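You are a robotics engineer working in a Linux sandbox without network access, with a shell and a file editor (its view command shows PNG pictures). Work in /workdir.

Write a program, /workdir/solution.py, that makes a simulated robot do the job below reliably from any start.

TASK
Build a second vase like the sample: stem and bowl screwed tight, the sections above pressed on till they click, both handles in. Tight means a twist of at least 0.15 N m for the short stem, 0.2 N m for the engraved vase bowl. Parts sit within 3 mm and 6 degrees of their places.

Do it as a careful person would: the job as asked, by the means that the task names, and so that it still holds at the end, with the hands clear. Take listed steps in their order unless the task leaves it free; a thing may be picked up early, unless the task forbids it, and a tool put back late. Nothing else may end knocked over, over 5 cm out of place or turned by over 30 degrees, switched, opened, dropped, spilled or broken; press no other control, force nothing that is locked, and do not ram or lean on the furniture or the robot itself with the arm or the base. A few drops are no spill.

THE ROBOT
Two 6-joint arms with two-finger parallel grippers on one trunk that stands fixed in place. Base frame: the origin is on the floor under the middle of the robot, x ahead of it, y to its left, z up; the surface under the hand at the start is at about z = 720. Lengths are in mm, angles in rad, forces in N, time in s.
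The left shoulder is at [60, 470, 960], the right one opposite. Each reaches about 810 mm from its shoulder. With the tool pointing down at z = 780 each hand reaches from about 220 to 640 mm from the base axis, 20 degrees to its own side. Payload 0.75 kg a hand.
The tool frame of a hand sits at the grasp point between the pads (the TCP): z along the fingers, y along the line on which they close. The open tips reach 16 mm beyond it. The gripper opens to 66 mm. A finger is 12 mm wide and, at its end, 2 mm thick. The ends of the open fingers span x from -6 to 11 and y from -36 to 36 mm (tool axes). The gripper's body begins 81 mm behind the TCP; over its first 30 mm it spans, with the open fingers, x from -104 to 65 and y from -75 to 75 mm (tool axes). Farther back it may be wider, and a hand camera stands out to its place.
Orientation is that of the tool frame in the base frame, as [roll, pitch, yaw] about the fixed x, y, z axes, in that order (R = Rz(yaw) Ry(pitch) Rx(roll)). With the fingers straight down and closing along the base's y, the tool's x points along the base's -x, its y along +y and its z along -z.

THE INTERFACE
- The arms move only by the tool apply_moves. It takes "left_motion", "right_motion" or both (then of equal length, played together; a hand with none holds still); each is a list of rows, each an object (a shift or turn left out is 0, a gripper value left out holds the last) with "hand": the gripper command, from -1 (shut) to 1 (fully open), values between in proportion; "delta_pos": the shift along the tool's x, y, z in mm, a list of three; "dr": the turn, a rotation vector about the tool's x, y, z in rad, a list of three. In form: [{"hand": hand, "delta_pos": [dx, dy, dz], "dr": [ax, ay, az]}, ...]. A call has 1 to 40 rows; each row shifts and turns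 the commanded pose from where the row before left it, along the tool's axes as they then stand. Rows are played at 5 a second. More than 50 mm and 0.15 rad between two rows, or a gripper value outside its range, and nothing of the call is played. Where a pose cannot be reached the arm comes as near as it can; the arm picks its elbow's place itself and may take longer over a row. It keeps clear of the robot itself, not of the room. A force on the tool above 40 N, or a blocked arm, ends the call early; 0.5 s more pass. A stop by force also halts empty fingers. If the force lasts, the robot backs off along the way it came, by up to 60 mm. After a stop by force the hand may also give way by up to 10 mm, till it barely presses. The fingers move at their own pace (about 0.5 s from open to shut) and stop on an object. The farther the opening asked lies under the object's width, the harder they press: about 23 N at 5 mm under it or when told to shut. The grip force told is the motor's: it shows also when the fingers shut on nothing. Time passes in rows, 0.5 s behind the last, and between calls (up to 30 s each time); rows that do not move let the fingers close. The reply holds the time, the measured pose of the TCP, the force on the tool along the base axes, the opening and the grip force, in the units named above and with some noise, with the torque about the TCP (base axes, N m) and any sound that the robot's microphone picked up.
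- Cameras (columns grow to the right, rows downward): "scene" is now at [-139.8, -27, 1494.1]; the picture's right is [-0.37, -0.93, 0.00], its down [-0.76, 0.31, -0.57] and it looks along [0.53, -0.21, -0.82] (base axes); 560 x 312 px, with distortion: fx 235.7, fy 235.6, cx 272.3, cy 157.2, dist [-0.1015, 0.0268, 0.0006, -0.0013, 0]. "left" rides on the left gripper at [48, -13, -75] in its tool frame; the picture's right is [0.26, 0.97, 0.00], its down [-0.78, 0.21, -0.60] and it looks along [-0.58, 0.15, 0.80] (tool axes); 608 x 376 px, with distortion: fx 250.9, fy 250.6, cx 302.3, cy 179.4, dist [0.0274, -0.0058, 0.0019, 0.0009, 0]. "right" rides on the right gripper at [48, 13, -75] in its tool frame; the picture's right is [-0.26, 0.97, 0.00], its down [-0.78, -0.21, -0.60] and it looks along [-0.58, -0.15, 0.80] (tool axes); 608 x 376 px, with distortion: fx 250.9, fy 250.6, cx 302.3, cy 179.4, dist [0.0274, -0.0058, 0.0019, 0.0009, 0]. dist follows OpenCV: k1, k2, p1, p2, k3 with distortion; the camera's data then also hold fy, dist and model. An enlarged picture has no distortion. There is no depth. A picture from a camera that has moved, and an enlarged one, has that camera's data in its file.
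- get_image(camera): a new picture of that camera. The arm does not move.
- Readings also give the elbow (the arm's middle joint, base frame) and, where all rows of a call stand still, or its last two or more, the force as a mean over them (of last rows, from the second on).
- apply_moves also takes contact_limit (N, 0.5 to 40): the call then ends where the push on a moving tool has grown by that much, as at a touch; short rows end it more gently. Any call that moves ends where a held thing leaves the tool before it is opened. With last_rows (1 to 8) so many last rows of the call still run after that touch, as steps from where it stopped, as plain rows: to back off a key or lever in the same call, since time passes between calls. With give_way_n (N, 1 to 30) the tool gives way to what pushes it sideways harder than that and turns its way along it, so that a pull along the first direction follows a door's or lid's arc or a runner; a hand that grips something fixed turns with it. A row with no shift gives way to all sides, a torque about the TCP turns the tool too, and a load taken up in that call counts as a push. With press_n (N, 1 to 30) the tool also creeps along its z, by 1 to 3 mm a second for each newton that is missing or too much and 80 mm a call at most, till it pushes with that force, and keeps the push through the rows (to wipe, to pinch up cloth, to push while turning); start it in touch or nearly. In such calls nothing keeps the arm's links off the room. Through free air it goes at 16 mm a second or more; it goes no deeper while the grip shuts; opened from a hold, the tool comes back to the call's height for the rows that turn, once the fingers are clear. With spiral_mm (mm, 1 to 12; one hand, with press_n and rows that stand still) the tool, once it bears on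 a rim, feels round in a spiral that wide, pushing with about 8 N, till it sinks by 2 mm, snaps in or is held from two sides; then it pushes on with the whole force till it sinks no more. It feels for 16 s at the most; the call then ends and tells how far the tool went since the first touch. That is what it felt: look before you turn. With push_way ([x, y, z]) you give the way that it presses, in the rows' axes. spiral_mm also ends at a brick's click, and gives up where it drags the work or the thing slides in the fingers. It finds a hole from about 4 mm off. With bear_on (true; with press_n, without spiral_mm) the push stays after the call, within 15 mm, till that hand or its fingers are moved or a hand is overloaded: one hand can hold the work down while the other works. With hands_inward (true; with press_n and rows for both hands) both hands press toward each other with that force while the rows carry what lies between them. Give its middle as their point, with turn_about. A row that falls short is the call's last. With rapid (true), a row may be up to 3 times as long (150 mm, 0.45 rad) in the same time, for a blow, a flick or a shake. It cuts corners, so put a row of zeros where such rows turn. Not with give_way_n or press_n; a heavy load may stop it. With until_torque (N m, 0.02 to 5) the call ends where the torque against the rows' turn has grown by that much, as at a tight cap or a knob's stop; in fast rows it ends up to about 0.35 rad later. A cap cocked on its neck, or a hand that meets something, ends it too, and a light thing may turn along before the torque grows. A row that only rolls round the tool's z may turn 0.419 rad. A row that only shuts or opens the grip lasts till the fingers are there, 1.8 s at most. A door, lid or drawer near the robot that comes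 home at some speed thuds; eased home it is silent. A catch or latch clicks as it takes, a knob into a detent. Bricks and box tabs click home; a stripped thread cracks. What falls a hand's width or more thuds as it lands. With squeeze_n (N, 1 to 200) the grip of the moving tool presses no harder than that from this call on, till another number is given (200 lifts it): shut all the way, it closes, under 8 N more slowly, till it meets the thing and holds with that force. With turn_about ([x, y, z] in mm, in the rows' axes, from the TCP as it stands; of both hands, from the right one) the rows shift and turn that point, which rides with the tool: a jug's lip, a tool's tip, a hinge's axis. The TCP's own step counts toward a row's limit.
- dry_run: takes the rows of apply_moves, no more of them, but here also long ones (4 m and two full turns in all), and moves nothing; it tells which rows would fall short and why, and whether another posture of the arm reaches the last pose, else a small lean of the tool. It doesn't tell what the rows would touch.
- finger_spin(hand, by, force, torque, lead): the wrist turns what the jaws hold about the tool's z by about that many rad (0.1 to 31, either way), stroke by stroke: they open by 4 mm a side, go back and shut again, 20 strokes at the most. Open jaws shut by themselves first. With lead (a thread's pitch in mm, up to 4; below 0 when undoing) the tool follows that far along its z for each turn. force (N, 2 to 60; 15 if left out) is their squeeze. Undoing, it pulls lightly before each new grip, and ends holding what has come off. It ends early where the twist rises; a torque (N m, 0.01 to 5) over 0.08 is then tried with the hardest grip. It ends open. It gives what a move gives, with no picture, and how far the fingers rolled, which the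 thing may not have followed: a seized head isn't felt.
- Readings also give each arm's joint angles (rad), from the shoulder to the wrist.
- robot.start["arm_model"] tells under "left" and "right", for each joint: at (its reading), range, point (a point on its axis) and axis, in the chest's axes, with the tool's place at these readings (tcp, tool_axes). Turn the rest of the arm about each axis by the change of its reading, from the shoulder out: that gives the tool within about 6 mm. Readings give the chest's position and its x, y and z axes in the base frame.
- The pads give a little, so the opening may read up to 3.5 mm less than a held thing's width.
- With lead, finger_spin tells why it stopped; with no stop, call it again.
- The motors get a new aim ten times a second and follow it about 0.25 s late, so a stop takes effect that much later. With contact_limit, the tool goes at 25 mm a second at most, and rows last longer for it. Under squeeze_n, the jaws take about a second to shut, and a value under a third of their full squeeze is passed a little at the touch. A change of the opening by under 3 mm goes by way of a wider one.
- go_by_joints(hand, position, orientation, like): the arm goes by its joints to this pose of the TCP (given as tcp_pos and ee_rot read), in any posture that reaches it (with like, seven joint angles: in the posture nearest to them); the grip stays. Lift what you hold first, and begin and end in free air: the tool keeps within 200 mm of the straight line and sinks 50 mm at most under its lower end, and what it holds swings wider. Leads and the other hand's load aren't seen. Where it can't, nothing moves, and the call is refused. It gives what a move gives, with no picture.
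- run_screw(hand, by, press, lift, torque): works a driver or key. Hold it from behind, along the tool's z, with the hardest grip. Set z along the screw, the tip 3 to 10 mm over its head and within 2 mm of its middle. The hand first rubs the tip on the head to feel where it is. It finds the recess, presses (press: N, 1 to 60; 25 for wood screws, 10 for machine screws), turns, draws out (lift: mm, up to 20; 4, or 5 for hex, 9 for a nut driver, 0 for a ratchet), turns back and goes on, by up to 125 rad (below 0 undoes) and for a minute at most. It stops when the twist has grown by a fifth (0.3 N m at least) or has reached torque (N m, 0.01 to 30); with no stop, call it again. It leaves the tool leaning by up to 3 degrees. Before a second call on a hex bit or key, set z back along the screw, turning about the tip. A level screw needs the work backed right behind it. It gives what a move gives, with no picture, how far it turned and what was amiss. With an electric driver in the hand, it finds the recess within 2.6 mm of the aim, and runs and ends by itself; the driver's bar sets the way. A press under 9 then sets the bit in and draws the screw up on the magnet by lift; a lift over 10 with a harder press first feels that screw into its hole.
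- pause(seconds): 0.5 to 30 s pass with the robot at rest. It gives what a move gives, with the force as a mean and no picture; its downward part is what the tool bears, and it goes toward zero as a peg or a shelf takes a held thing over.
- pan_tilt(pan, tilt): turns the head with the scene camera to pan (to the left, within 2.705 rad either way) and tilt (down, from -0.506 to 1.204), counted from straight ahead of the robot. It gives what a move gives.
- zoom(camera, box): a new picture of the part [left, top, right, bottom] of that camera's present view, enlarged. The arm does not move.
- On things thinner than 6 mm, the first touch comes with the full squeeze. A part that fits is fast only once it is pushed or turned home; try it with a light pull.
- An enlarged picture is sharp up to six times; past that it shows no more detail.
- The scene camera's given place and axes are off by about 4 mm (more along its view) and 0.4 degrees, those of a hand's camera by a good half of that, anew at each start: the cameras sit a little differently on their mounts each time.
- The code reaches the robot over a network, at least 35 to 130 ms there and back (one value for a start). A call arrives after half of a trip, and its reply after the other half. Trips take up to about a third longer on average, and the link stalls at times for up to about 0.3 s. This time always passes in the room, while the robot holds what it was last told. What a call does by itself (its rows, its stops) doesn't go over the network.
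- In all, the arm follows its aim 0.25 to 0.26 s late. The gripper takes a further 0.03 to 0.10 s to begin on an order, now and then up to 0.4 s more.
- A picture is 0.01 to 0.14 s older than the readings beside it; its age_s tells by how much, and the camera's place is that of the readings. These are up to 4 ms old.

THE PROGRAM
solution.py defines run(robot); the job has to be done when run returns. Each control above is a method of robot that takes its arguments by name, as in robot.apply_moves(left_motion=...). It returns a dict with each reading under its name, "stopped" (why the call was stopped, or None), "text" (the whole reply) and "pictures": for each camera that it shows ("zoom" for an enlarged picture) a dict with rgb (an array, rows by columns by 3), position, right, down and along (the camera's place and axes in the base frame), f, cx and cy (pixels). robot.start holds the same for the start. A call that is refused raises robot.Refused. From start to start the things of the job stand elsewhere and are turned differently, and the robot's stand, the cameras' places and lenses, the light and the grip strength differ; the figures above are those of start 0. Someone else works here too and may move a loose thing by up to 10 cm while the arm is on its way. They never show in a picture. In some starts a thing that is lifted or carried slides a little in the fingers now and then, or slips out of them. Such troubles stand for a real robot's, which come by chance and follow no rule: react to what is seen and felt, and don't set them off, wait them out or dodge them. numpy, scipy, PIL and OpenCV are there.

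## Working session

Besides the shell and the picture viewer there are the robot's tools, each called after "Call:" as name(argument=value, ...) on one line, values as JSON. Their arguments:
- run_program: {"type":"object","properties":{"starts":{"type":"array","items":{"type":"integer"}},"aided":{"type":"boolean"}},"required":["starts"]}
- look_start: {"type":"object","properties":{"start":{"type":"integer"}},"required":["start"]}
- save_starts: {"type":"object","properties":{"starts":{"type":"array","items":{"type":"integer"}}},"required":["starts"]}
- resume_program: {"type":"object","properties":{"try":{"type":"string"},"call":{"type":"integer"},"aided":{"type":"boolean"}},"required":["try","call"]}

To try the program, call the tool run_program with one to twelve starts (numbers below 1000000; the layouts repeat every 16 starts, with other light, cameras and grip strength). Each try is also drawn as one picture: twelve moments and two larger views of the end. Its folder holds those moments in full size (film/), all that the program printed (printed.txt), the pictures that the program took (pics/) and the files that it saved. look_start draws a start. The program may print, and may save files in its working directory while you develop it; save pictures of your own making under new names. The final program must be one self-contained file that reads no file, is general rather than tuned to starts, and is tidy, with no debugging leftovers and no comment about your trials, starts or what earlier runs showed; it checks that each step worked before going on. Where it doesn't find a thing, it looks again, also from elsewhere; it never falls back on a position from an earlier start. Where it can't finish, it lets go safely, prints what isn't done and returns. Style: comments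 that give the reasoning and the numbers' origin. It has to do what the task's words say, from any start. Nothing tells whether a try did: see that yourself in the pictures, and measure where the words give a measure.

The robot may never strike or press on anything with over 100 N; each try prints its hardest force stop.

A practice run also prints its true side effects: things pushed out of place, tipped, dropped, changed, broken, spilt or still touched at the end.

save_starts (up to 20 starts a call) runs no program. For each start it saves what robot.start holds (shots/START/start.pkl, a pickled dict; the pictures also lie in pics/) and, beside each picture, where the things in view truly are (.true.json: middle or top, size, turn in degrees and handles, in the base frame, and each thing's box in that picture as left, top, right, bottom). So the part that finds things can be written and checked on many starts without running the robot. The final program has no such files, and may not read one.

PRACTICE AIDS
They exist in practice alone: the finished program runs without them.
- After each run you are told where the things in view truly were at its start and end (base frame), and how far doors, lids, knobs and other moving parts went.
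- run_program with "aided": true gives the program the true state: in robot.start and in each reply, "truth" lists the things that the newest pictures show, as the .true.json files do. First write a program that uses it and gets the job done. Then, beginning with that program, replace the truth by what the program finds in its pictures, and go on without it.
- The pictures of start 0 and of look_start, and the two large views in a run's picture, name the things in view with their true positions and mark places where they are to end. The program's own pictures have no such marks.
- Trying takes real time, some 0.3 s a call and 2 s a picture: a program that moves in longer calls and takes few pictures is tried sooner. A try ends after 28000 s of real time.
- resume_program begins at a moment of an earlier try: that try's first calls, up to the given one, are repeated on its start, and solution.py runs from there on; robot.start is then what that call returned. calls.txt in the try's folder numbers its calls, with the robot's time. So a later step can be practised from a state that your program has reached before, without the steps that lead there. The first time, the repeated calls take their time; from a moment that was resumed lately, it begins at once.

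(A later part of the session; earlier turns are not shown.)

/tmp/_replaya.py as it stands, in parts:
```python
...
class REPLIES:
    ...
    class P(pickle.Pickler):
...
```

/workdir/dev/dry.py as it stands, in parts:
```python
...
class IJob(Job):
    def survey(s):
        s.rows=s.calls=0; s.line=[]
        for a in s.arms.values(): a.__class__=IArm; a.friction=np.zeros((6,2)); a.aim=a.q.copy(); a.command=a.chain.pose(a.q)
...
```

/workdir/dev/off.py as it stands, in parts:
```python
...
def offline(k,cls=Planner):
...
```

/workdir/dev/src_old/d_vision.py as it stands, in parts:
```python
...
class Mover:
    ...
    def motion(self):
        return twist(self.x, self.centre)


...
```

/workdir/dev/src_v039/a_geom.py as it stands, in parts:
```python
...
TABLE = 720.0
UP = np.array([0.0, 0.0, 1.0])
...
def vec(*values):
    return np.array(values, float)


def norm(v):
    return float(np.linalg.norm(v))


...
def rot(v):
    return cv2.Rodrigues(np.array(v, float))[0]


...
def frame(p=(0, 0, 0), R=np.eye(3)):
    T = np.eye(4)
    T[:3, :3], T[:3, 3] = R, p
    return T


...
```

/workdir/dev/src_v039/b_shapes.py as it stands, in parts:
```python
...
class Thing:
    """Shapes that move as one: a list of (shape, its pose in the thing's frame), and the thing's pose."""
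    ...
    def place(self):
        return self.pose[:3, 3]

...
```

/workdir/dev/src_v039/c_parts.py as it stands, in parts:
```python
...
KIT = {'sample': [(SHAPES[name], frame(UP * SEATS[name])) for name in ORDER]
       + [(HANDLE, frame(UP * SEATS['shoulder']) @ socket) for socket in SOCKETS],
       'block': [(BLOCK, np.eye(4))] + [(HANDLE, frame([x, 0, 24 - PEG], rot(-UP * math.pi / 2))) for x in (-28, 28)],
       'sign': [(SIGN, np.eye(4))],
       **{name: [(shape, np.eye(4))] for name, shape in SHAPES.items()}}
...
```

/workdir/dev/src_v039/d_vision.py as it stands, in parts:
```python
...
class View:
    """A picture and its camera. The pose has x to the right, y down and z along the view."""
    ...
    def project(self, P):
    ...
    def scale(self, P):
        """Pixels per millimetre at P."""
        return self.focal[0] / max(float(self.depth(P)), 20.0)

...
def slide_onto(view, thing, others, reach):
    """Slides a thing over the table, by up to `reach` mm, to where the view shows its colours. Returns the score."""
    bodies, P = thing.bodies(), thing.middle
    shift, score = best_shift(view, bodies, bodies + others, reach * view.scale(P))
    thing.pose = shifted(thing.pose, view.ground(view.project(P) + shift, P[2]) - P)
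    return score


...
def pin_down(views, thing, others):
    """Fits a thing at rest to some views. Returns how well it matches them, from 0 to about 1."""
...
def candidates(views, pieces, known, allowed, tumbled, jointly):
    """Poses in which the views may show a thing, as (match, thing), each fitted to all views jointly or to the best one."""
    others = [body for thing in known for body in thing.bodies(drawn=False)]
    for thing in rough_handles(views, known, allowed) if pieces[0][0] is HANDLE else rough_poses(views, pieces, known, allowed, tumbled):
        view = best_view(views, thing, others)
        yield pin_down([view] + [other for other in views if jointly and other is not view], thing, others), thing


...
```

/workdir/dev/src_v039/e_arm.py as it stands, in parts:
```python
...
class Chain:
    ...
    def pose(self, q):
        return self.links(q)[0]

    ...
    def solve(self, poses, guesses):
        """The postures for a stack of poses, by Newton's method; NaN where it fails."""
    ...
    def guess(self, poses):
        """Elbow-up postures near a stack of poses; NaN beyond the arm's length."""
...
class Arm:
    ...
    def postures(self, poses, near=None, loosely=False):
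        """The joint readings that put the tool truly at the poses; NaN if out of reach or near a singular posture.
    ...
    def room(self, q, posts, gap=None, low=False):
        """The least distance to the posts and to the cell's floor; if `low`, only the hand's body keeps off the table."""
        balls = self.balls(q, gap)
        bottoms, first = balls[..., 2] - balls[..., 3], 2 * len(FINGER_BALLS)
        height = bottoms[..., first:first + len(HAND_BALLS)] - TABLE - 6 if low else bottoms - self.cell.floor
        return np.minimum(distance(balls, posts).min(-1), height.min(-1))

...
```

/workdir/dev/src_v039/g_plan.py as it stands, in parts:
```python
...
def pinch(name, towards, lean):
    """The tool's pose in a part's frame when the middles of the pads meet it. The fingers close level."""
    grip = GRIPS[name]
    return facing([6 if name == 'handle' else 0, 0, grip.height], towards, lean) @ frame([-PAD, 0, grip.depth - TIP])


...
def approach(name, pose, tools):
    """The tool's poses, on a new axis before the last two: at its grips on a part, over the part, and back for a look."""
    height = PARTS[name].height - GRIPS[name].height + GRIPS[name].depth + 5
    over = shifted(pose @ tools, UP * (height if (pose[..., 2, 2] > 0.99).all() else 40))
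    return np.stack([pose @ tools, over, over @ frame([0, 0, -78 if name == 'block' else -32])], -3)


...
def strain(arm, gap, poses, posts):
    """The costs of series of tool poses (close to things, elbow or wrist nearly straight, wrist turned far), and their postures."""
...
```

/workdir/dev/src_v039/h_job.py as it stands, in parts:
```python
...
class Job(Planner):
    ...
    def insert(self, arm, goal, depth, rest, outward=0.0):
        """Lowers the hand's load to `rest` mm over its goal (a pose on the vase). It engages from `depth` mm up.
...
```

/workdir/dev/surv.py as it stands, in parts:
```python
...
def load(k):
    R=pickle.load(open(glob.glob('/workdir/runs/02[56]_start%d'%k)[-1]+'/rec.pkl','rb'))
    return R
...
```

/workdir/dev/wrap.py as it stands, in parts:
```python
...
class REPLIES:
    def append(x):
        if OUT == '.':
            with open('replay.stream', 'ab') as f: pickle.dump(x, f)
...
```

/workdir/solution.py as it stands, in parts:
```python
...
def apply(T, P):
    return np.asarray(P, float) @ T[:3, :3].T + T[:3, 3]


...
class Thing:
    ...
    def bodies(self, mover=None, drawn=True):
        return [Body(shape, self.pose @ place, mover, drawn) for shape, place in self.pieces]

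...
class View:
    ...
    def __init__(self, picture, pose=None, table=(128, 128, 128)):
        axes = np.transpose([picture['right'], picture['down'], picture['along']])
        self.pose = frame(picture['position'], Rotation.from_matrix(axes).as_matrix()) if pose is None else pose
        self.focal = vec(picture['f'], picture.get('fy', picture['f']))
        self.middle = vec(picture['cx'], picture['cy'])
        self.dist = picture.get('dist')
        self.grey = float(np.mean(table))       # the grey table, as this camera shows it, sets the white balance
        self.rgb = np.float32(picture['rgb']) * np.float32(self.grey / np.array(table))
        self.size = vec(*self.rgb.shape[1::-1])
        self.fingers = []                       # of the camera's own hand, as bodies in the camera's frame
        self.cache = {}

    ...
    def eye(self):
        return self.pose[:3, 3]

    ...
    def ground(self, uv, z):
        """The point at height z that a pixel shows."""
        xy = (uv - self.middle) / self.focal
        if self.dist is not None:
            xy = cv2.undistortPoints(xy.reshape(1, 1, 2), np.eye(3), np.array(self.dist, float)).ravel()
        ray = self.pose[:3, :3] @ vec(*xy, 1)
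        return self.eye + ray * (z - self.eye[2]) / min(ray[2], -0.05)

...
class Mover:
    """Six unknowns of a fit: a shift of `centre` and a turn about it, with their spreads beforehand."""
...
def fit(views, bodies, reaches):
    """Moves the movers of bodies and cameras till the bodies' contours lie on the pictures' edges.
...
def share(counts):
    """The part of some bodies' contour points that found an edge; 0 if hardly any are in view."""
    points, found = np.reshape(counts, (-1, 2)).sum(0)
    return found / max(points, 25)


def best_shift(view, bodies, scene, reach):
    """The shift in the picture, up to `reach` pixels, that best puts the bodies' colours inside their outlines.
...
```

View /workdir/pics/m.png

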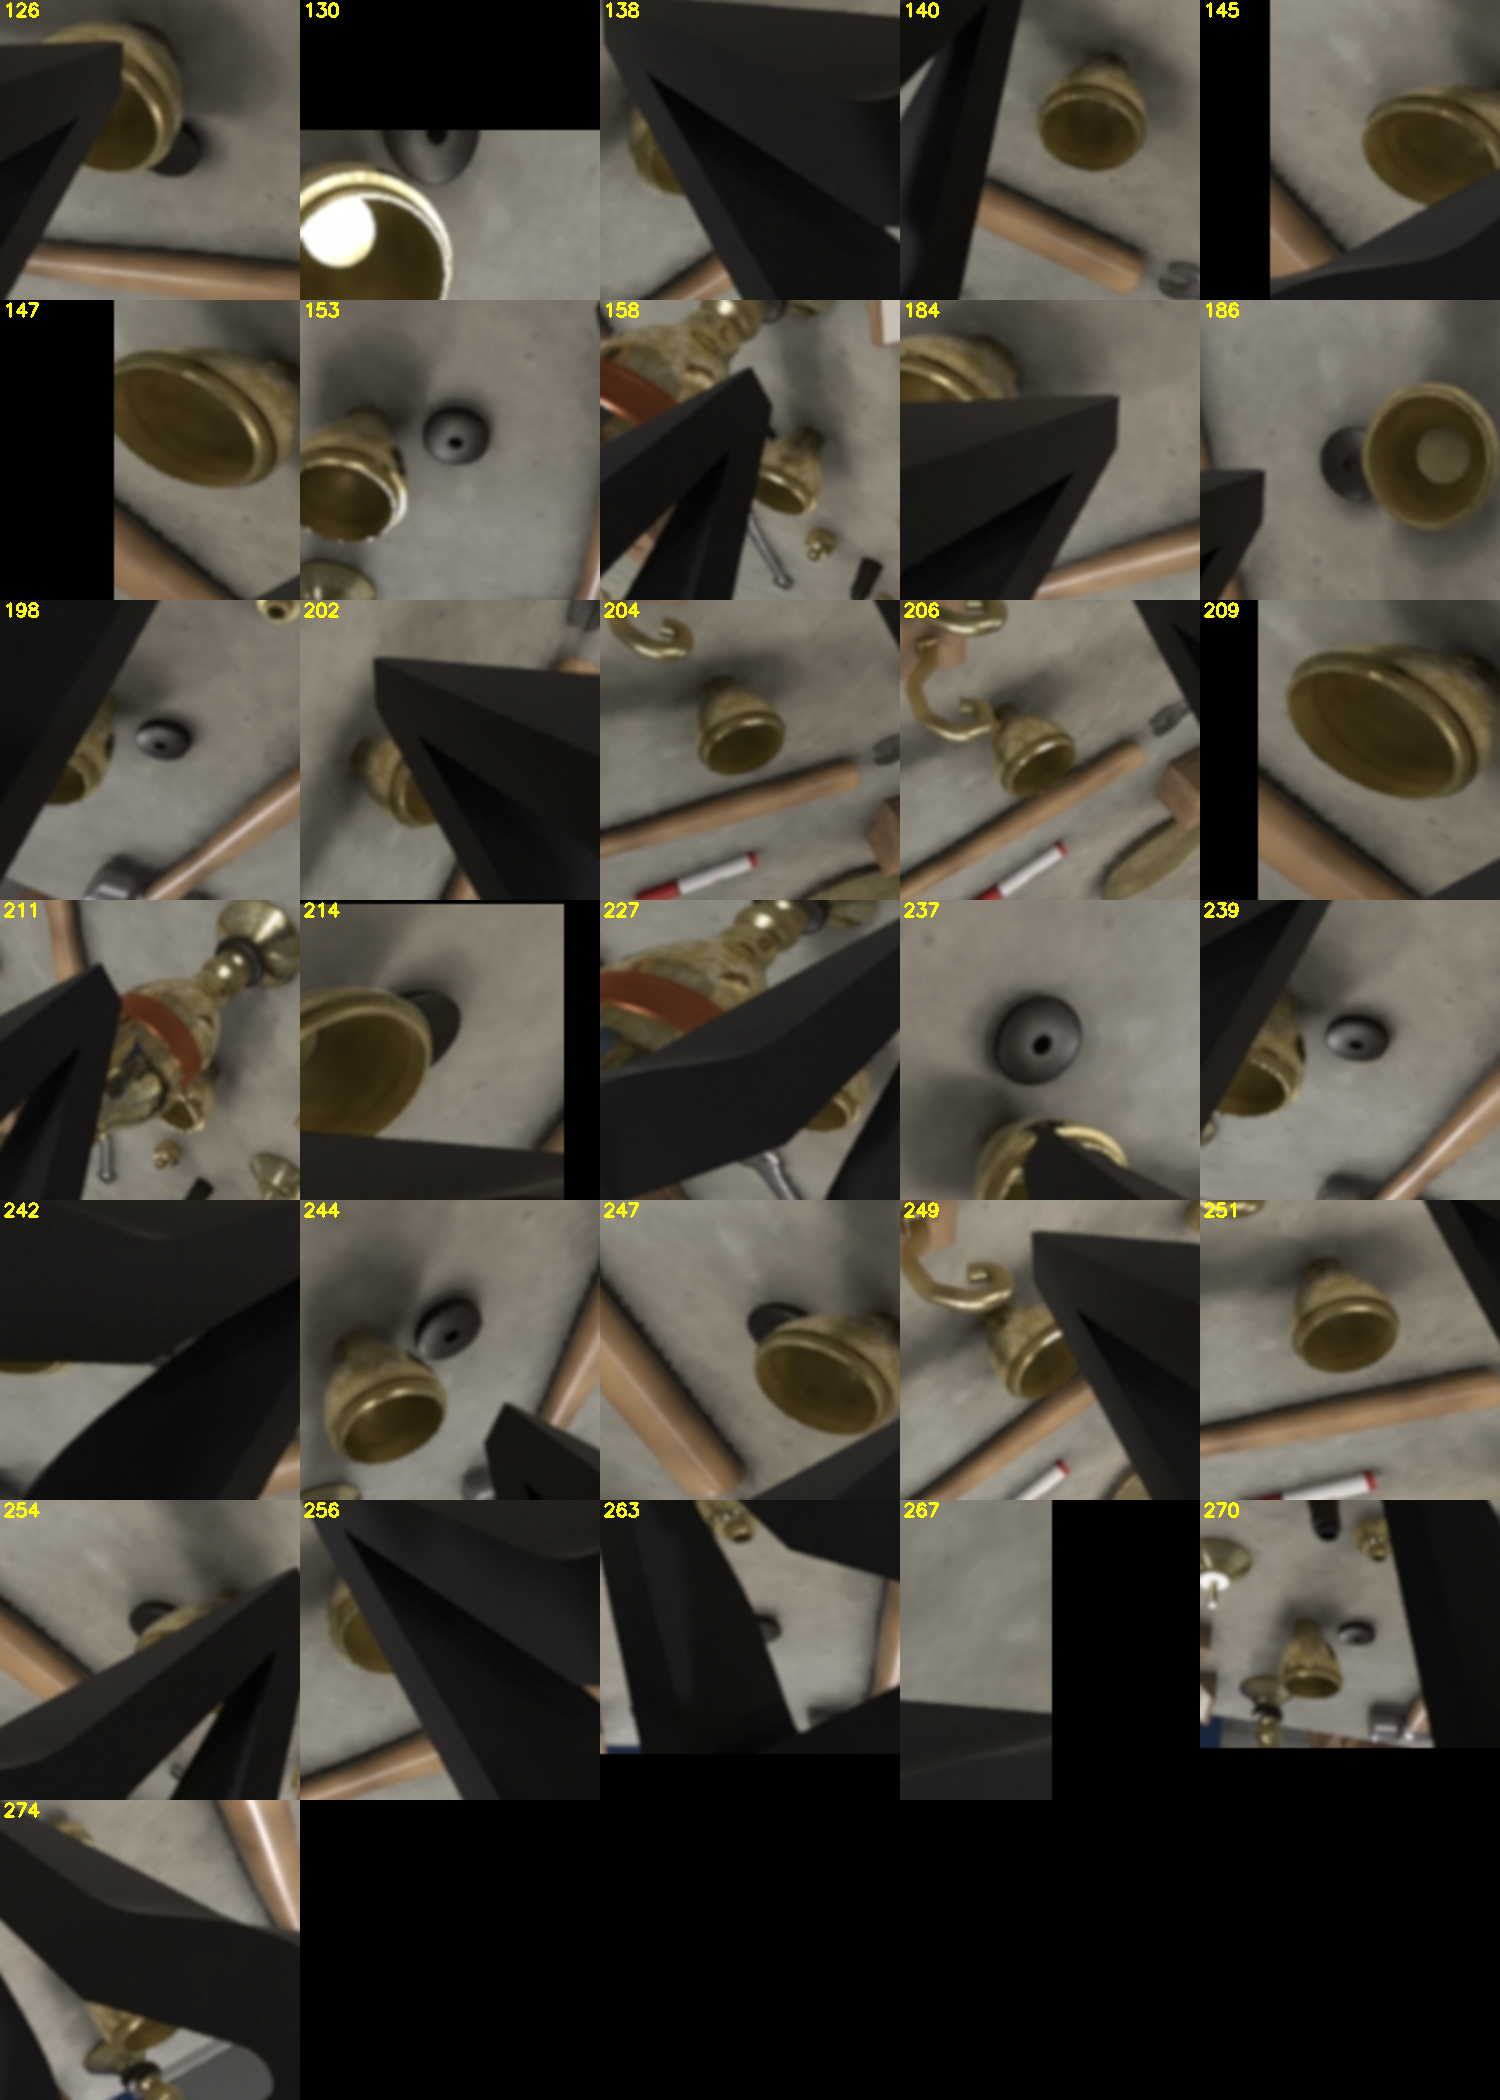

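```bash
cd /workdir; export OMP_NUM_THREADS=1 OPENBLAS_NUM_THREADS=1; cat > /tmp/t87b.py <<'E'
import sys,glob,json,os
exec(''.join(open(f).read() for f in sorted(glob.glob('/workdir/src/[a-z]_*.py'))))
grey=np.median(np.float32(cv2.imread('runs/039_start87/pics/018_left.png')[:120,:,::-1]).reshape(-1,3),axis=0); print('grey',grey)
for n in (153,198,237,239,244,186):
    f='runs/039_start87/pics/%d_left.json'%n; d=json.load(open(f)); d['rgb']=cv2.imread(f[:-4]+'png')[:,:,::-1]
    v=View(d,None,grey); P=vec(512,-1,725)
    c=list(candidates([v],KIT['bead'],[],lambda Q: norm((Q-P)[:2])<45,True,False))
    print(n,[(round(m,2),t.place.round().tolist(),round(t.pose[2,2],2)) for m,t in sorted(c,key=lambda e:-e[0])[:3]])
    t=Thing(KIT['bead'],frame([512,-1,720])); sc=slide_onto(v,t,[],25); m=pin_down([v],t,[]); uv=np.int32(v.project(t.middle)); r=int(14*v.scale(P))
    print('   direct slide %.2f match %.2f'%(sc,m),t.place.round(),'row',(v.rgb[uv[1]+4,uv[0]-2*r:uv[0]+2*r:3].mean(-1)/v.grey).round(2))
E
python3 /tmp/t87b.py
```

```text
grey [128. 122. 110.]
153 [(np.float64(0.44), [511.0, 12.0, 723.0], np.float64(0.99)), (np.float64(0.43), [511.0, 12.0, 723.0], np.float64(0.99)), (np.float64(0.42), [510.0, 15.0, 725.0], np.float64(0.99))]
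   direct slide 0.74 match 0.41 [512.   7. 718.] row [0.68 0.73 0.75 0.73 0.42 0.64 0.83 0.8  0.27 0.07 0.45 0.52 0.38 0.31
 0.35 0.8  0.9  0.99]
198 [(np.float64(0.44), [505.0, 22.0, 725.0], np.float64(0.99)), (np.float64(0.43), [505.0, 22.0, 725.0], np.float64(0.99)), (np.float64(0.3), [504.0, 30.0, 725.0], np.float64(0.92))]
   direct slide 0.67 match 0.30 [508.  14. 719.] row [0.91 0.89 0.88 0.75 0.71 0.58 0.2  0.1  0.39 0.37 0.31 0.25 0.73 0.89]
237 [(np.float64(0.44), [514.0, 8.0, 721.0], np.float64(0.99)), (np.float64(0.39), [514.0, 10.0, 722.0], np.float64(0.97)), (np.float64(0.36), [515.0, 9.0, 719.0], np.float64(1.0))]
   direct slide 0.69 match 0.34 [515.   9. 720.] row [0.92 0.82 0.72 0.53 0.36 0.18 0.32 0.33 0.39 0.5  0.64 0.35 0.04 0.04
 0.45 0.75 0.79 0.91 0.88 0.75 0.86 0.93]
239 [(np.float64(0.45), [506.0, 15.0, 724.0], np.float64(0.98)), (np.float64(0.45), [506.0, 15.0, 724.0], np.float64(0.99)), (np.float64(0.42), [506.0, 14.0, 723.0], np.float64(0.99))]
   direct slide 0.70 match 0.26 [509.   8. 719.] row [0.95 0.95 0.93 0.86 1.02 0.83 0.6  0.21 0.12 0.41 0.38 0.34 0.29 0.67
 0.96]
244 [(np.float64(0.41), [500.0, 17.0, 724.0], np.float64(0.99)), (np.float64(0.41), [500.0, 17.0, 723.0], np.float64(0.99)), (np.float64(0.39), [500.0, 19.0, 725.0], np.float64(0.98))]
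   direct slide 0.75 match 0.34 [501.  17. 721.] row [0.37 0.5  0.61 0.57 0.29 0.35 0.73 0.65 0.48 0.29 0.03 0.09 0.29 0.28
 0.4  0.94 1.01 1.06]
186 [(np.float64(0.29), [508.0, 5.0, 725.0], np.float64(0.9)), (np.float64(0.26), [509.0, 5.0, 724.0], np.float64(0.89)), (np.float64(0.25), [508.0, 4.0, 725.0], np.float64(0.97))]
   direct slide 0.44 match 0.21 [509.   4. 721.] row [1.01 0.99 0.94 0.6  0.24 0.22 0.23 0.2  0.2  0.29 0.46 0.61 0.43 0.4
 0.35 0.31 0.27 0.23]
```

```bash
cd /workdir/dev; export OMP_NUM_THREADS=1 OPENBLAS_NUM_THREADS=1; cat off.py | head -40; cat > /tmp/t96.py <<'E'
import sys; sys.path.insert(0,'/workdir/dev')
from dry import *
c=offline(0,IJob); c.survey()
print(c.left.chain.wrist, c.left.chain.upper, c.left.chain.fore, c.left.chain.shoulder)
name='shoulder'; pose=frame([631,43,TABLE],rot(UP*math.radians(-175)))
for ln in (0.6,0.72,0.85,1.0,1.15,1.3):
    row=[]
    for tw in np.radians(np.arange(120,200,10)):
        poses=approach(name,pose,pinch(name,tw,ln)[None]); q=c.left.postures(poses)
        row.append('%d:%s/%.1f'%(math.degrees(tw),''.join('x' if np.isnan(v) else 'o' for v in q[0,:,0]),strain(c.left,66,poses,[(0,0,1,1)])[0][0]))
    print(ln,' '.join(row))
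E
python3 /tmp/t96.py; grep -v -E "apply_moves" ../runs/039_start96/calls.txt | sed -n '95,135p' | tr '\n' ';'
```

```text
from layouts import *
import time
TN={'block':'handle block','sample':'sample vase','sign':'sample sign'}
class Fake:
    class Refused(Exception): pass
    def __init__(s,k): s.start=pickle.load(open('/workdir/shots/%d/start.pkl'%k,'rb'))
def offline(k,cls=Planner):
    c=cls(Fake(k)); L=layout(k); c.missing={}
    if 'sample sign' not in L: L['sample sign']=dict(centre=np.array(L['sample vase']['centre'])+[-80,-20,0],yaw=-90)
    for n in KIT:
        t=L[TN.get(n,n)]; c.things[n]=Thing(KIT[n],frame([*t['centre'][:2],TABLE],rot(UP*math.radians(t['yaw']+90*(n=='sign')))))
    c.outline=ConvexHull([t.place[:2] for t in c.things.values()])
    for arm in c.arms.values():
        side=np.sign(arm.chain.shoulder[1]); arm.q=arm.reach(facing([280,500*side,1080],0.13*side,0.1))
    return c
def lean(h): return -math.asin(h[2,0])
199.75319772158846 305.8724080396923 300.0155495970167 [ 60.19 469.89 960.  ]
0.6 119:xxx/inf 130:xxo/inf 140:xxo/inf 150:xxo/inf 160:xxx/inf 170:xxx/inf 180:xxx/inf 190:xxx/inf
0.72 119:xxo/inf 130:xxo/inf 140:xxo/inf 150:xxo/inf 160:xxo/inf 170:xxx/inf 180:xxx/inf 190:xxx/inf
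0.85 119:xxo/inf 130:xxx/inf 140:xxx/inf 150:xoo/inf 160:xxo/inf 170:xxo/inf 180:xxx/inf 190:xxx/inf
1.0 119:xox/inf 130:xxx/inf 140:xxx/inf 150:xxx/inf 160:xxx/inf 170:xxo/inf 180:xxx/inf 190:xxx/inf
1.15 119:xxx/inf 130:xxx/inf 140:xxx/inf 150:xxx/inf 160:xxx/inf 170:xxx/inf 180:xxx/inf 190:xxx/inf
1.3 119:xxx/inf 130:xxx/inf 140:xxx/inf 150:xxx/inf 160:xxx/inf 170:xxx/inf 180:xxx/inf 190:xxx/inf
428 952.9 s zoom;429 953.0 s zoom;430 953.0 s zoom;431 953.2 s zoom;432 953.3 s zoom;433 953.3 s zoom;435 969.6 s zoom;437 977.3 s zoom;439 983.3 s zoom;441 992.0 s zoom;442 992.0 s zoom;443 992.1 s zoom;444 992.2 s zoom;445 992.4 s zoom;446 992.5 s zoom;448 1010.8 s zoom;450 1019.6 s zoom;452 1026.6 s zoom;454 1035.4 s zoom;455 1035.5 s zoom;456 1035.6 s zoom;457 1035.7 s zoom;458 1035.8 s zoom;459 1035.8 s zoom;461 1052.6 s zoom;463 1059.0 s zoom;465 1065.8 s zoom;467 1074.7 s zoom;468 1074.8 s zoom;469 1074.9 s zoom;470 1075.0 s zoom;471 1075.1 s zoom;472 1075.2 s zoom;474 1092.1 s zoom;476 1097.5 s zoom;478 1103.5 s zoom;480 1112.3 s zoom;481 1112.4 s zoom;482 1112.7 s zoom;483 1112.8 s zoom;484 1112.9 s zoom;
```

```bash
cd /workdir/dev; export OMP_NUM_THREADS=1 OPENBLAS_NUM_THREADS=1; cat > /tmp/t96.py <<'E'
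import sys; sys.path.insert(0,'/workdir/dev')
from dry import *
np.set_printoptions(precision=2,suppress=True,linewidth=200)
c=offline(0,IJob); c.survey(); ch=c.left.chain
print(ch.range.T)
name='shoulder'; pose=frame([631,43,TABLE],rot(UP*math.radians(-175)))
for ln in (0.6,0.66,0.72,0.85,1.0,1.15,1.3,1.45):
    for tw in (140,150,170):
        poses=approach(name,pose,pinch(name,math.radians(tw),ln)[None])[0]
        q=ch.solve(poses,ch.guess(poses))
        print(ln,tw,q[0],q[1],'room',c.left.room(np.nan_to_num(q[0]),[(0,0,1,1)],66,low=True).round())
E
python3 /tmp/t96.py
```

```text
[[-3.05 -1.82  0.03 -3.05 -1.83 -3.05]
 [ 3.05  1.22  3.11  3.05  2.2   3.05]]
0.6 140 [ 0.65  1.31  0.51 -0.03  0.72  0.05] [ 0.65  1.2   0.56 -0.03  0.78  0.05] room 25.0
0.6 150 [ 0.68  1.35  0.44 -0.2   0.78  0.34] [ 0.68  1.23  0.5  -0.19  0.83  0.33] room 25.0
0.6 170 [nan nan nan nan nan nan] [nan nan nan nan nan nan] room 792.0
0.66 140 [ 0.65  1.25  0.67 -0.04  0.57  0.07] [ 0.65  1.14  0.71 -0.04  0.63  0.06] room 19.0
0.66 150 [ 0.69  1.27  0.62 -0.26  0.62  0.41] [ 0.69  1.16  0.67 -0.24  0.68  0.39] room 19.0
0.66 170 [nan nan nan nan nan nan] [nan nan nan nan nan nan] room 792.0
0.72 140 [ 0.65  1.21  0.78 -0.06  0.43  0.08] [ 0.65  1.1   0.83 -0.05  0.5   0.08] room 13.0
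0.72 150 [ 0.69  1.23  0.74 -0.36  0.5   0.51] [ 0.69  1.11  0.79 -0.32  0.56  0.46] room 13.0
0.72 170 [nan nan nan nan nan nan] [ 0.76  1.28  0.45 -0.56  0.89  0.92] room 792.0
0.85 140 [ 0.65  1.16  0.95 -0.17  0.18  0.19] [ 0.65  1.04  1.   -0.12  0.25  0.15] room 1.0
0.85 150 [ 0.7   1.18  0.91 -0.75  0.29  0.9 ] [ 0.7   1.06  0.97 -0.62  0.34  0.77] room 1.0
0.85 170 [ 0.78  1.32  0.62 -0.87  0.68  1.25] [ 0.78  1.19  0.7  -0.83  0.71  1.19] room 1.0
1.0 140 [ 0.65  1.15  1.07 -2.75  0.09  2.77] [ 0.65  1.03  1.14 -2.13  0.04  2.16] room -15.0
1.0 150 [ 0.71  1.17  1.04 -1.77  0.23  1.92] [ 0.71  1.04  1.1  -1.51  0.23  1.66] room -15.0
1.0 170 [ 0.81  1.29  0.76 -1.25  0.62  1.63] [ 0.81  1.16  0.85 -1.19  0.64  1.56] room -15.0
1.15 140 [ 0.65  1.18  1.14 -3.02  0.32  3.04] [ 0.65  1.04  1.22 -3.    0.27  3.02] room -30.0
1.15 150 [ 0.72  1.19  1.1  -2.39  0.38  2.55] [ 0.72  1.06  1.18 -2.3   0.34  2.44] room -30.0
1.15 170 [ 0.82  1.32  0.82 -1.6   0.66  1.96] [ 0.82  1.18  0.93 -1.55  0.66  1.9 ] room -30.0
1.3 140 [ 0.65  1.23  1.15 -3.06  0.54  3.08] [ 0.65  1.09  1.25 -3.05  0.5   3.08] room -45.0
1.3 150 [ 0.72  1.24  1.11 -2.61  0.57  2.76] [ 0.72  1.1   1.21 -2.58  0.53  2.72] room -45.0
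1.3 170 [ 0.84  1.37  0.82 -1.85  0.75  2.19] [ 0.84  1.22  0.95 -1.83  0.75  2.16] room -45.0
1.45 140 [ 0.65  1.3   1.12 -3.08  0.73  3.1 ] [ 0.65  1.15  1.24 -3.07  0.7   3.09] room -60.0
1.45 150 [ 0.73  1.32  1.08 -2.71  0.75  2.85] [ 0.73  1.17  1.2  -2.7   0.72  2.83] room -60.0
1.45 170 [ 0.85  1.46  0.76 -2.02  0.86  2.33] [ 0.85  1.29  0.92 -2.02  0.86  2.33] room -60.0
```

```bash
cd /workdir; export OMP_NUM_THREADS=1 OPENBLAS_NUM_THREADS=1; ls runs/039_start98/pics | grep png | sed -n 20,75p | tr '\n' ' '; cat > /tmp/t98.py <<'E'
import sys,glob,json,os
sys.path.insert(0,'/workdir')
from solution import *
np.set_printoptions(precision=1,suppress=True)
tiles=[]
for f in sorted(glob.glob('runs/039_start98/pics/*zoom.json')):
    n=int(os.path.basename(f)[:3])
    if not 50<n<260: continue
    d=json.load(open(f))
    if d['position'][2]>1200 or d['position'][1]>-100: continue
    im=cv2.imread(f[:-4]+'png'); print(n,np.array(d['position']),np.array(d['along']).round(2).tolist())
    t=cv2.resize(im,(400,248)); cv2.putText(t,str(n),(3,16),0,0.6,(0,255,255),2); tiles.append(t)
tiles=tiles[:12]
while len(tiles)%4: tiles.append(0*tiles[0])
cv2.imwrite('pics/m.png',np.vstack([np.hstack(tiles[i:i+4]) for i in range(0,len(tiles),4)]))
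E
python3 /tmp/t98.py; grep -h -A4 "take bead" runs/03[78]_start*/log.txt | grep -E "take|lower|close" | awk '{$1="";$2=""; printf "%s |", $0; if ($3=="close") print ""}' | cut -c1-220 | head -40
```

```text
044_right.png 047_right.png 049_right.png 055_zoom.png 068_zoom.png 079_zoom.png 094_zoom.png 104_zoom.png 118_zoom.png 119_zoom.png 120_zoom.png 121_zoom.png 122_zoom.png 123_zoom.png 126_zoom.png 138_zoom.png 139_zoom.png 140_zoom.png 141_zoom.png 142_zoom.png 143_zoom.png 145_zoom.png 149_zoom.png 150_zoom.png 151_zoom.png 152_zoom.png 153_zoom.png 154_zoom.png 156_zoom.png 159_zoom.png 161_zoom.png 165_zoom.png 177_zoom.png 178_zoom.png 179_zoom.png 180_zoom.png 181_zoom.png 182_zoom.png 184_zoom.png 200_zoom.png 202_zoom.png 203_zoom.png 209_zoom.png 210_zoom.png 225_zoom.png 226_zoom.png 234_zoom.png 248_zoom.png 250_zoom.png 251_zoom.png 256_zoom.png 257_zoom.png 267_zoom.png 268_zoom.png 277_zoom.png 278_zoom.png 104 [ 394.8 -209.1  839.8] [-0.59, -0.58, -0.57]
126 [ 403.6 -213.7  837.6] [-0.59, -0.58, -0.57]
145 [ 373.8 -202.4  838.6] [-0.35, -0.74, -0.57]
156 [ 276.6 -298.8  924.6] [0.48, 0.44, -0.76]
159 [ 401.2 -215.8  994.8] [-0.39, -0.54, -0.74]
161 [ 401.7 -405.4  951.2] [-0.08, 0.59, -0.81]
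165 [ 399.6 -217.2  839.2] [-0.59, -0.57, -0.57]
184 [ 370.1 -205.3  838.3] [-0.23, -0.79, -0.57]
  take bead left lean -0.00 cost 0.1 |  lower 13.3 [ 0.49 -0.79 0.2 ] F [-3.1 2.7 1.7] |  close gap 35.9 of 35.3 hold [ 3.84 0.38 18.88] |
  take bead right lean 0.60 cost 5.4 |  lower 13.8 [-0.29 -0.29 0.52] F [-4.9 -2.7 2.1] |  close gap 35.9 of 35.3 hold [ 7.45 -0.4 18.9 ] |
  take bead left lean 0.30 cost 0.9 |  lower 13.2 [ 0.06 -1.07 -0.11] F [-2. 4.6 1.8] |  close gap 35.0 of 35.3 hold [ 7.66 0.32 18.31] |
  take bead right lean 0.30 cost 1.1 |  lower 12.8 [-0.46 0.1 0.32] F [-2.8 -2.6 2.5] |  close gap 36.0 of 35.3 hold [ 4.91 0.51 19.55] |
  take bead left lean -0.00 cost 0.4 |  lower 12.9 [ 0.12 -1.11 0.45] F [-1.3 1.3 1.5] |  close gap 35.8 of 35.3 hold [ 4.56 0.2 19.88] |
  take bead left lean -0.00 cost 0.1 |  lower 13.1 [ 1.93 -1.9 0.57] F [ 0.5 -0.4 1.1] |  close gap 35.5 of 35.3 hold [ 6.07 0.65 19.69] |
  take bead right lean 0.60 cost 2.1 |  lower 12.4 [-0.14 0.59 0.59] F [-2.6 -4.3 5.6] |  close gap 35.9 of 35.3 hold [ 5.78 -0.35 19.71] |
  take bead right lean 0.15 cost 0.6 |  lower 13.6 [-0.04 0.1 -0.16] F [-1.3 -2.4 0.6] |  close gap 35.5 of 35.3 hold [ 4.99 0.25 18.77] |
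  take bead right lean -0.20 cost 1.3 |  lower 13.4 [0.72 0.7 0.93] F [-3.3 -3. 10.4] |  close gap 35.2 of 35.3 hold [ 3.76 -0.14 20.62] |
  take bead left lean 0.15 cost 0.4 |  lower 11.4 [ 1.32 -1.52 0.52] F [-1.4 1.2 1.5] |  close gap 35.9 of 35.3 hold [ 7.58 0.08 19.45] |
  take bead left lean 0.30 cost 1.0 |  lower 12.8 [ 0.1 -1.31 0.84] F [-4.1 5.1 5.8] |  close gap 36.0 of 35.3 hold [ 8.85 -2.22 18.77] |
  take bead left lean -0.00 cost 0.1 |  lower 12.5 [ 0.88 -1.69 -0.14] F [-2.4 1.2 1.6] |  close gap 35.5 of 35.3 hold [ 6.33 0.08 19.27] |
  take bead left lean -0.40 cost 1.5 |  lower 12.6 [-0.31 -0.75 2.25] F [-1.7 6.5 13.8] |  TROUBLE something is in the way of the left hand lower < lower < seize < seize < take < fetch |  take bead left lean -0.40 cost 1
  take bead left lean 0.30 cost 1.0 |  lower 12.8 [-0.69 0.69 -0.28] F [-3.3 3.9 1.9] |  close gap 35.0 of 35.3 hold [ 4.37 0.03 19.25] |
  take bead left lean -0.40 cost 1.5 |  lower 13.2 [ 0.73 -1.87 4.83] F [-1.2 6.4 13.3] |  close gap 35.4 of 35.3 hold [ 0.9 2.34 24.21] |
  take bead left lean -0.00 cost 0.1 |  lower 13.4 [-0.59 -0.44 0.33] F [-1.2 1.4 1.9] |  close gap 35.1 of 35.3 hold [ 3.94 0.11 19.6 ] |
  take bead left lean -0.00 cost 0.6 |  lower 13.3 [ 0.55 -0.58 0.2 ] F [-1.1 1. 2.2] |  close gap 35.6 of 35.3 hold [ 3.77 0.24 19.44] |
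  take bead left lean -0.00 cost 0.0 |  lower 13.4 [ 0.84 -1.62 -1.15] F [-0.9 1.6 2.5] |  close gap 35.3 of 35.3 hold [ 5.22 -0.19 18.27] |
  take bead left lean -0.40 cost 1.4 |  lower 13.6 [ 0.1 -0.99 0.64] F [-1.2 2.6 9.9] |  close gap 36.1 of 35.3 hold [ 2.52 0.21 20.43] |
  take bead right lean -0.00 cost 0.1 |  lower 13.1 [-0.19 -0.36 -1.03] F [-1.7 -2.1 1.2] |  close gap 35.1 of 35.3 hold [ 4.08 -0.02 18.3 ] |
  take bead left lean -0.00 cost 0.1 |  lower 13.0 [ 0.03 -0.67 0.19] F [-1.6 2.3 0.8] |  close gap 36.5 of 35.3 hold [ 4.64 0.82 19.72] |
  take bead right lean 0.60 cost 4.7 |  lower 13.1 [0.46 2.07 0.81] F [-7. -4.8 5.7] |  close gap 36.0 of 35.3 hold [ 8.75 -0.68 18.17] |
  take bead left lean -0.00 cost 0.0 |  lower 13.5 [ 0.5 -1.35 0.23] F [-1.7 1.6 0.7] |  close gap 36.0 of 35.3 hold [ 4.54 -0.26 19.46] |
  take bead left lean -0.00 cost 0.0 |  lower 13.1 [-0.41 -0.1 -0.2 ] F [-2.3 4.4 1.1] |  close gap 35.2 of 35.3 hold [ 5.22 0.08 19.03] |
  take bead right lean 0.30 cost 1.1 |  lower 12.7 [-0.65 0.2 0.52] F [-1.5 -1.5 1.1] |  close gap 35.7 of 35.3 hold [ 4.84 -0.14 19.11] |
  take bead left lean -0.00 cost 0.3 |  lower 13.7 [-0.47 0.24 -0.13] F [-0.9 2.7 1.5] |  close gap 35.8 of 35.3 hold [ 3.3 -1.8 19.2] |
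  take bead left lean -0.00 cost 0.4 |  lower 13.5 [ 0.95 -1.77 0.08] F [-0.3 1.3 0.8] |  close gap 36.2 of 35.3 hold [ 5.89 -0.63 19.56] |
  take bead left lean -0.00 cost 0.0 |  lower 12.3 [-0.22 0.32 -0.05] F [-2.4 1.9 0.6] |  close gap 35.8 of 35.3 hold [ 3.92 0.33 19.47] |
  take bead right lean 0.45 cost 1.5 |  lower 13.3 [0.06 0.38 0.08] F [-2.5 -2.4 4.8] |  close gap 36.1 of 35.3 hold [ 5.2 1.56 19.56] |
  take bead right lean 0.45 cost 1.5 |  lower 12.6 [-0.63 0.16 0.42] F [-3.2 -5.1 3.1] |  close gap 35.5 of 35.3 hold [ 4.74 -0.21 19.75] |
  take bead right lean 0.15 cost 0.6 |  lower 12.8 [-0.05 -0.9 0.44] F [-2. -1.9 2.5] |  close gap 34.8 of 35.3 hold [ 3.96 -0.45 19.87] |
  take bead right lean -0.20 cost 1.3 |  lower 12.9 [0.27 1.01 0.59] F [-0.6 -0.5 1.4] |  close gap 35.0 of 35.3 hold [ 3.32 0.74 20.17] |
```

View /workdir/pics/m.png

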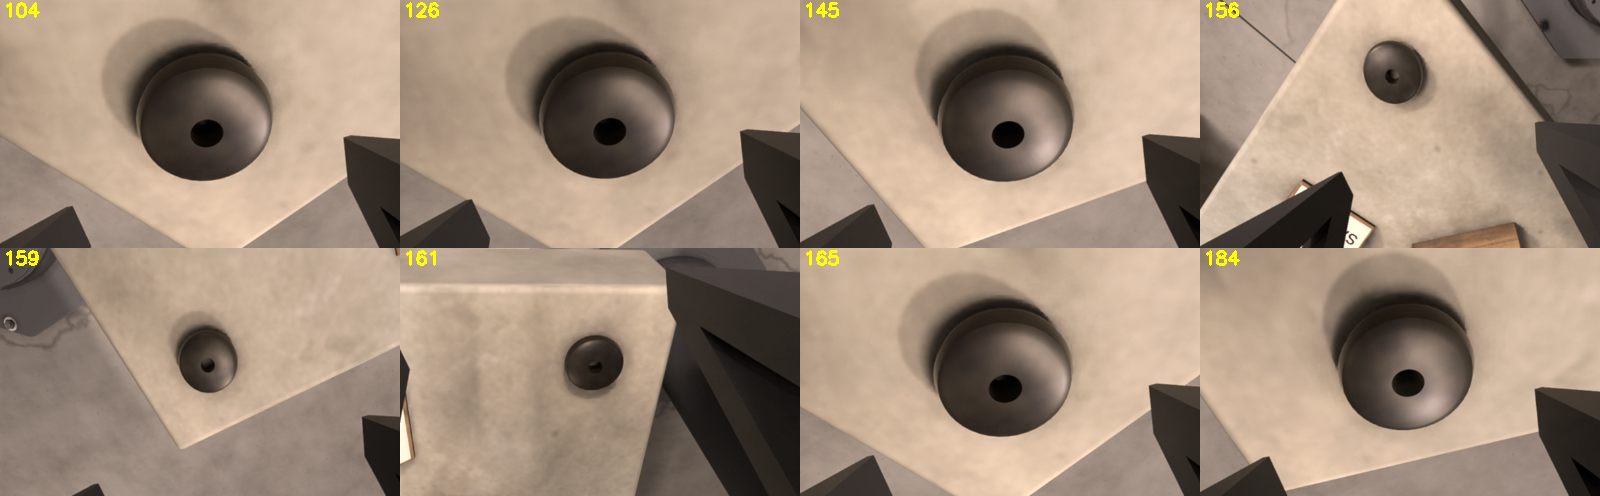

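```bash
cd /workdir; export OMP_NUM_THREADS=1 OPENBLAS_NUM_THREADS=1; cat > /tmp/t98b.py <<'E'
import sys,glob,json,os
sys.path.insert(0,'/workdir')
from solution import *
np.set_printoptions(precision=2,suppress=True)
first=sorted(glob.glob('runs/039_start98/pics/0[1-5]*_right.png'))[0]
grey=np.median(np.float32(cv2.imread(first)[:120,:,::-1]).reshape(-1,3),axis=0); print(first,grey)
mount=np.eye(4); mount[:3,3]=[48,13,-75]
for ln in (0,-0.2,-0.4):
    T=approach('bead',frame([0,0,TABLE]),pinch('bead',0,ln))[2]; eye=apply(T,[48,13,-75]); print('planned lean',ln,'range %.1f'%norm(eye-[0,0,725]),'along z %.2f'%(T[:3,:3]@[-0.58,-0.15,0.8])[2])
for n in (104,126,145,165,184):
    f='runs/039_start98/pics/%d_zoom.json'%n; d=json.load(open(f)); d['rgb']=cv2.imread(f[:-4]+'png')[:,:,::-1]
    v=View(d,None,grey); P=v.ground(v.size/2,725); t=Thing(KIT['bead'],frame([*P[:2],720])); slide_onto(v,t,[],9)
    m=Mover(t.middle,8,0.05); c=fit([(v,None)],t.bodies(m),(4,2.5,1.5,1,0.7)); t.pose=m.motion@t.pose
    print(n,'share %.2f'%share(c),'range %.1f'%norm(t.middle-v.eye),t.place,'colour %.2f'%best_shift(v,t.bodies(),t.bodies(),0)[1])
E
python3 /tmp/t98b.py
```

```text
runs/039_start98/pics/036_right.png [148. 123. 104.]
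planned lean 0 range 140.8 along z -0.80
planned lean -0.2 range 141.4 along z -0.90
planned lean -0.4 range 141.5 along z -0.96
104 share 0.62 range 144.7 [ 334.   -271.67  718.77] colour 0.54
126 share 0.61 range 144.2 [ 343.63 -278.11  717.7 ] colour 0.59
145 share 0.69 range 143.2 [ 338.78 -280.5   718.31] colour 0.49
165 share 0.62 range 145.7 [ 337.26 -279.7   717.62] colour 0.55
184 share 0.70 range 142.7 [ 349.6  -287.03  717.6 ] colour 0.49
```

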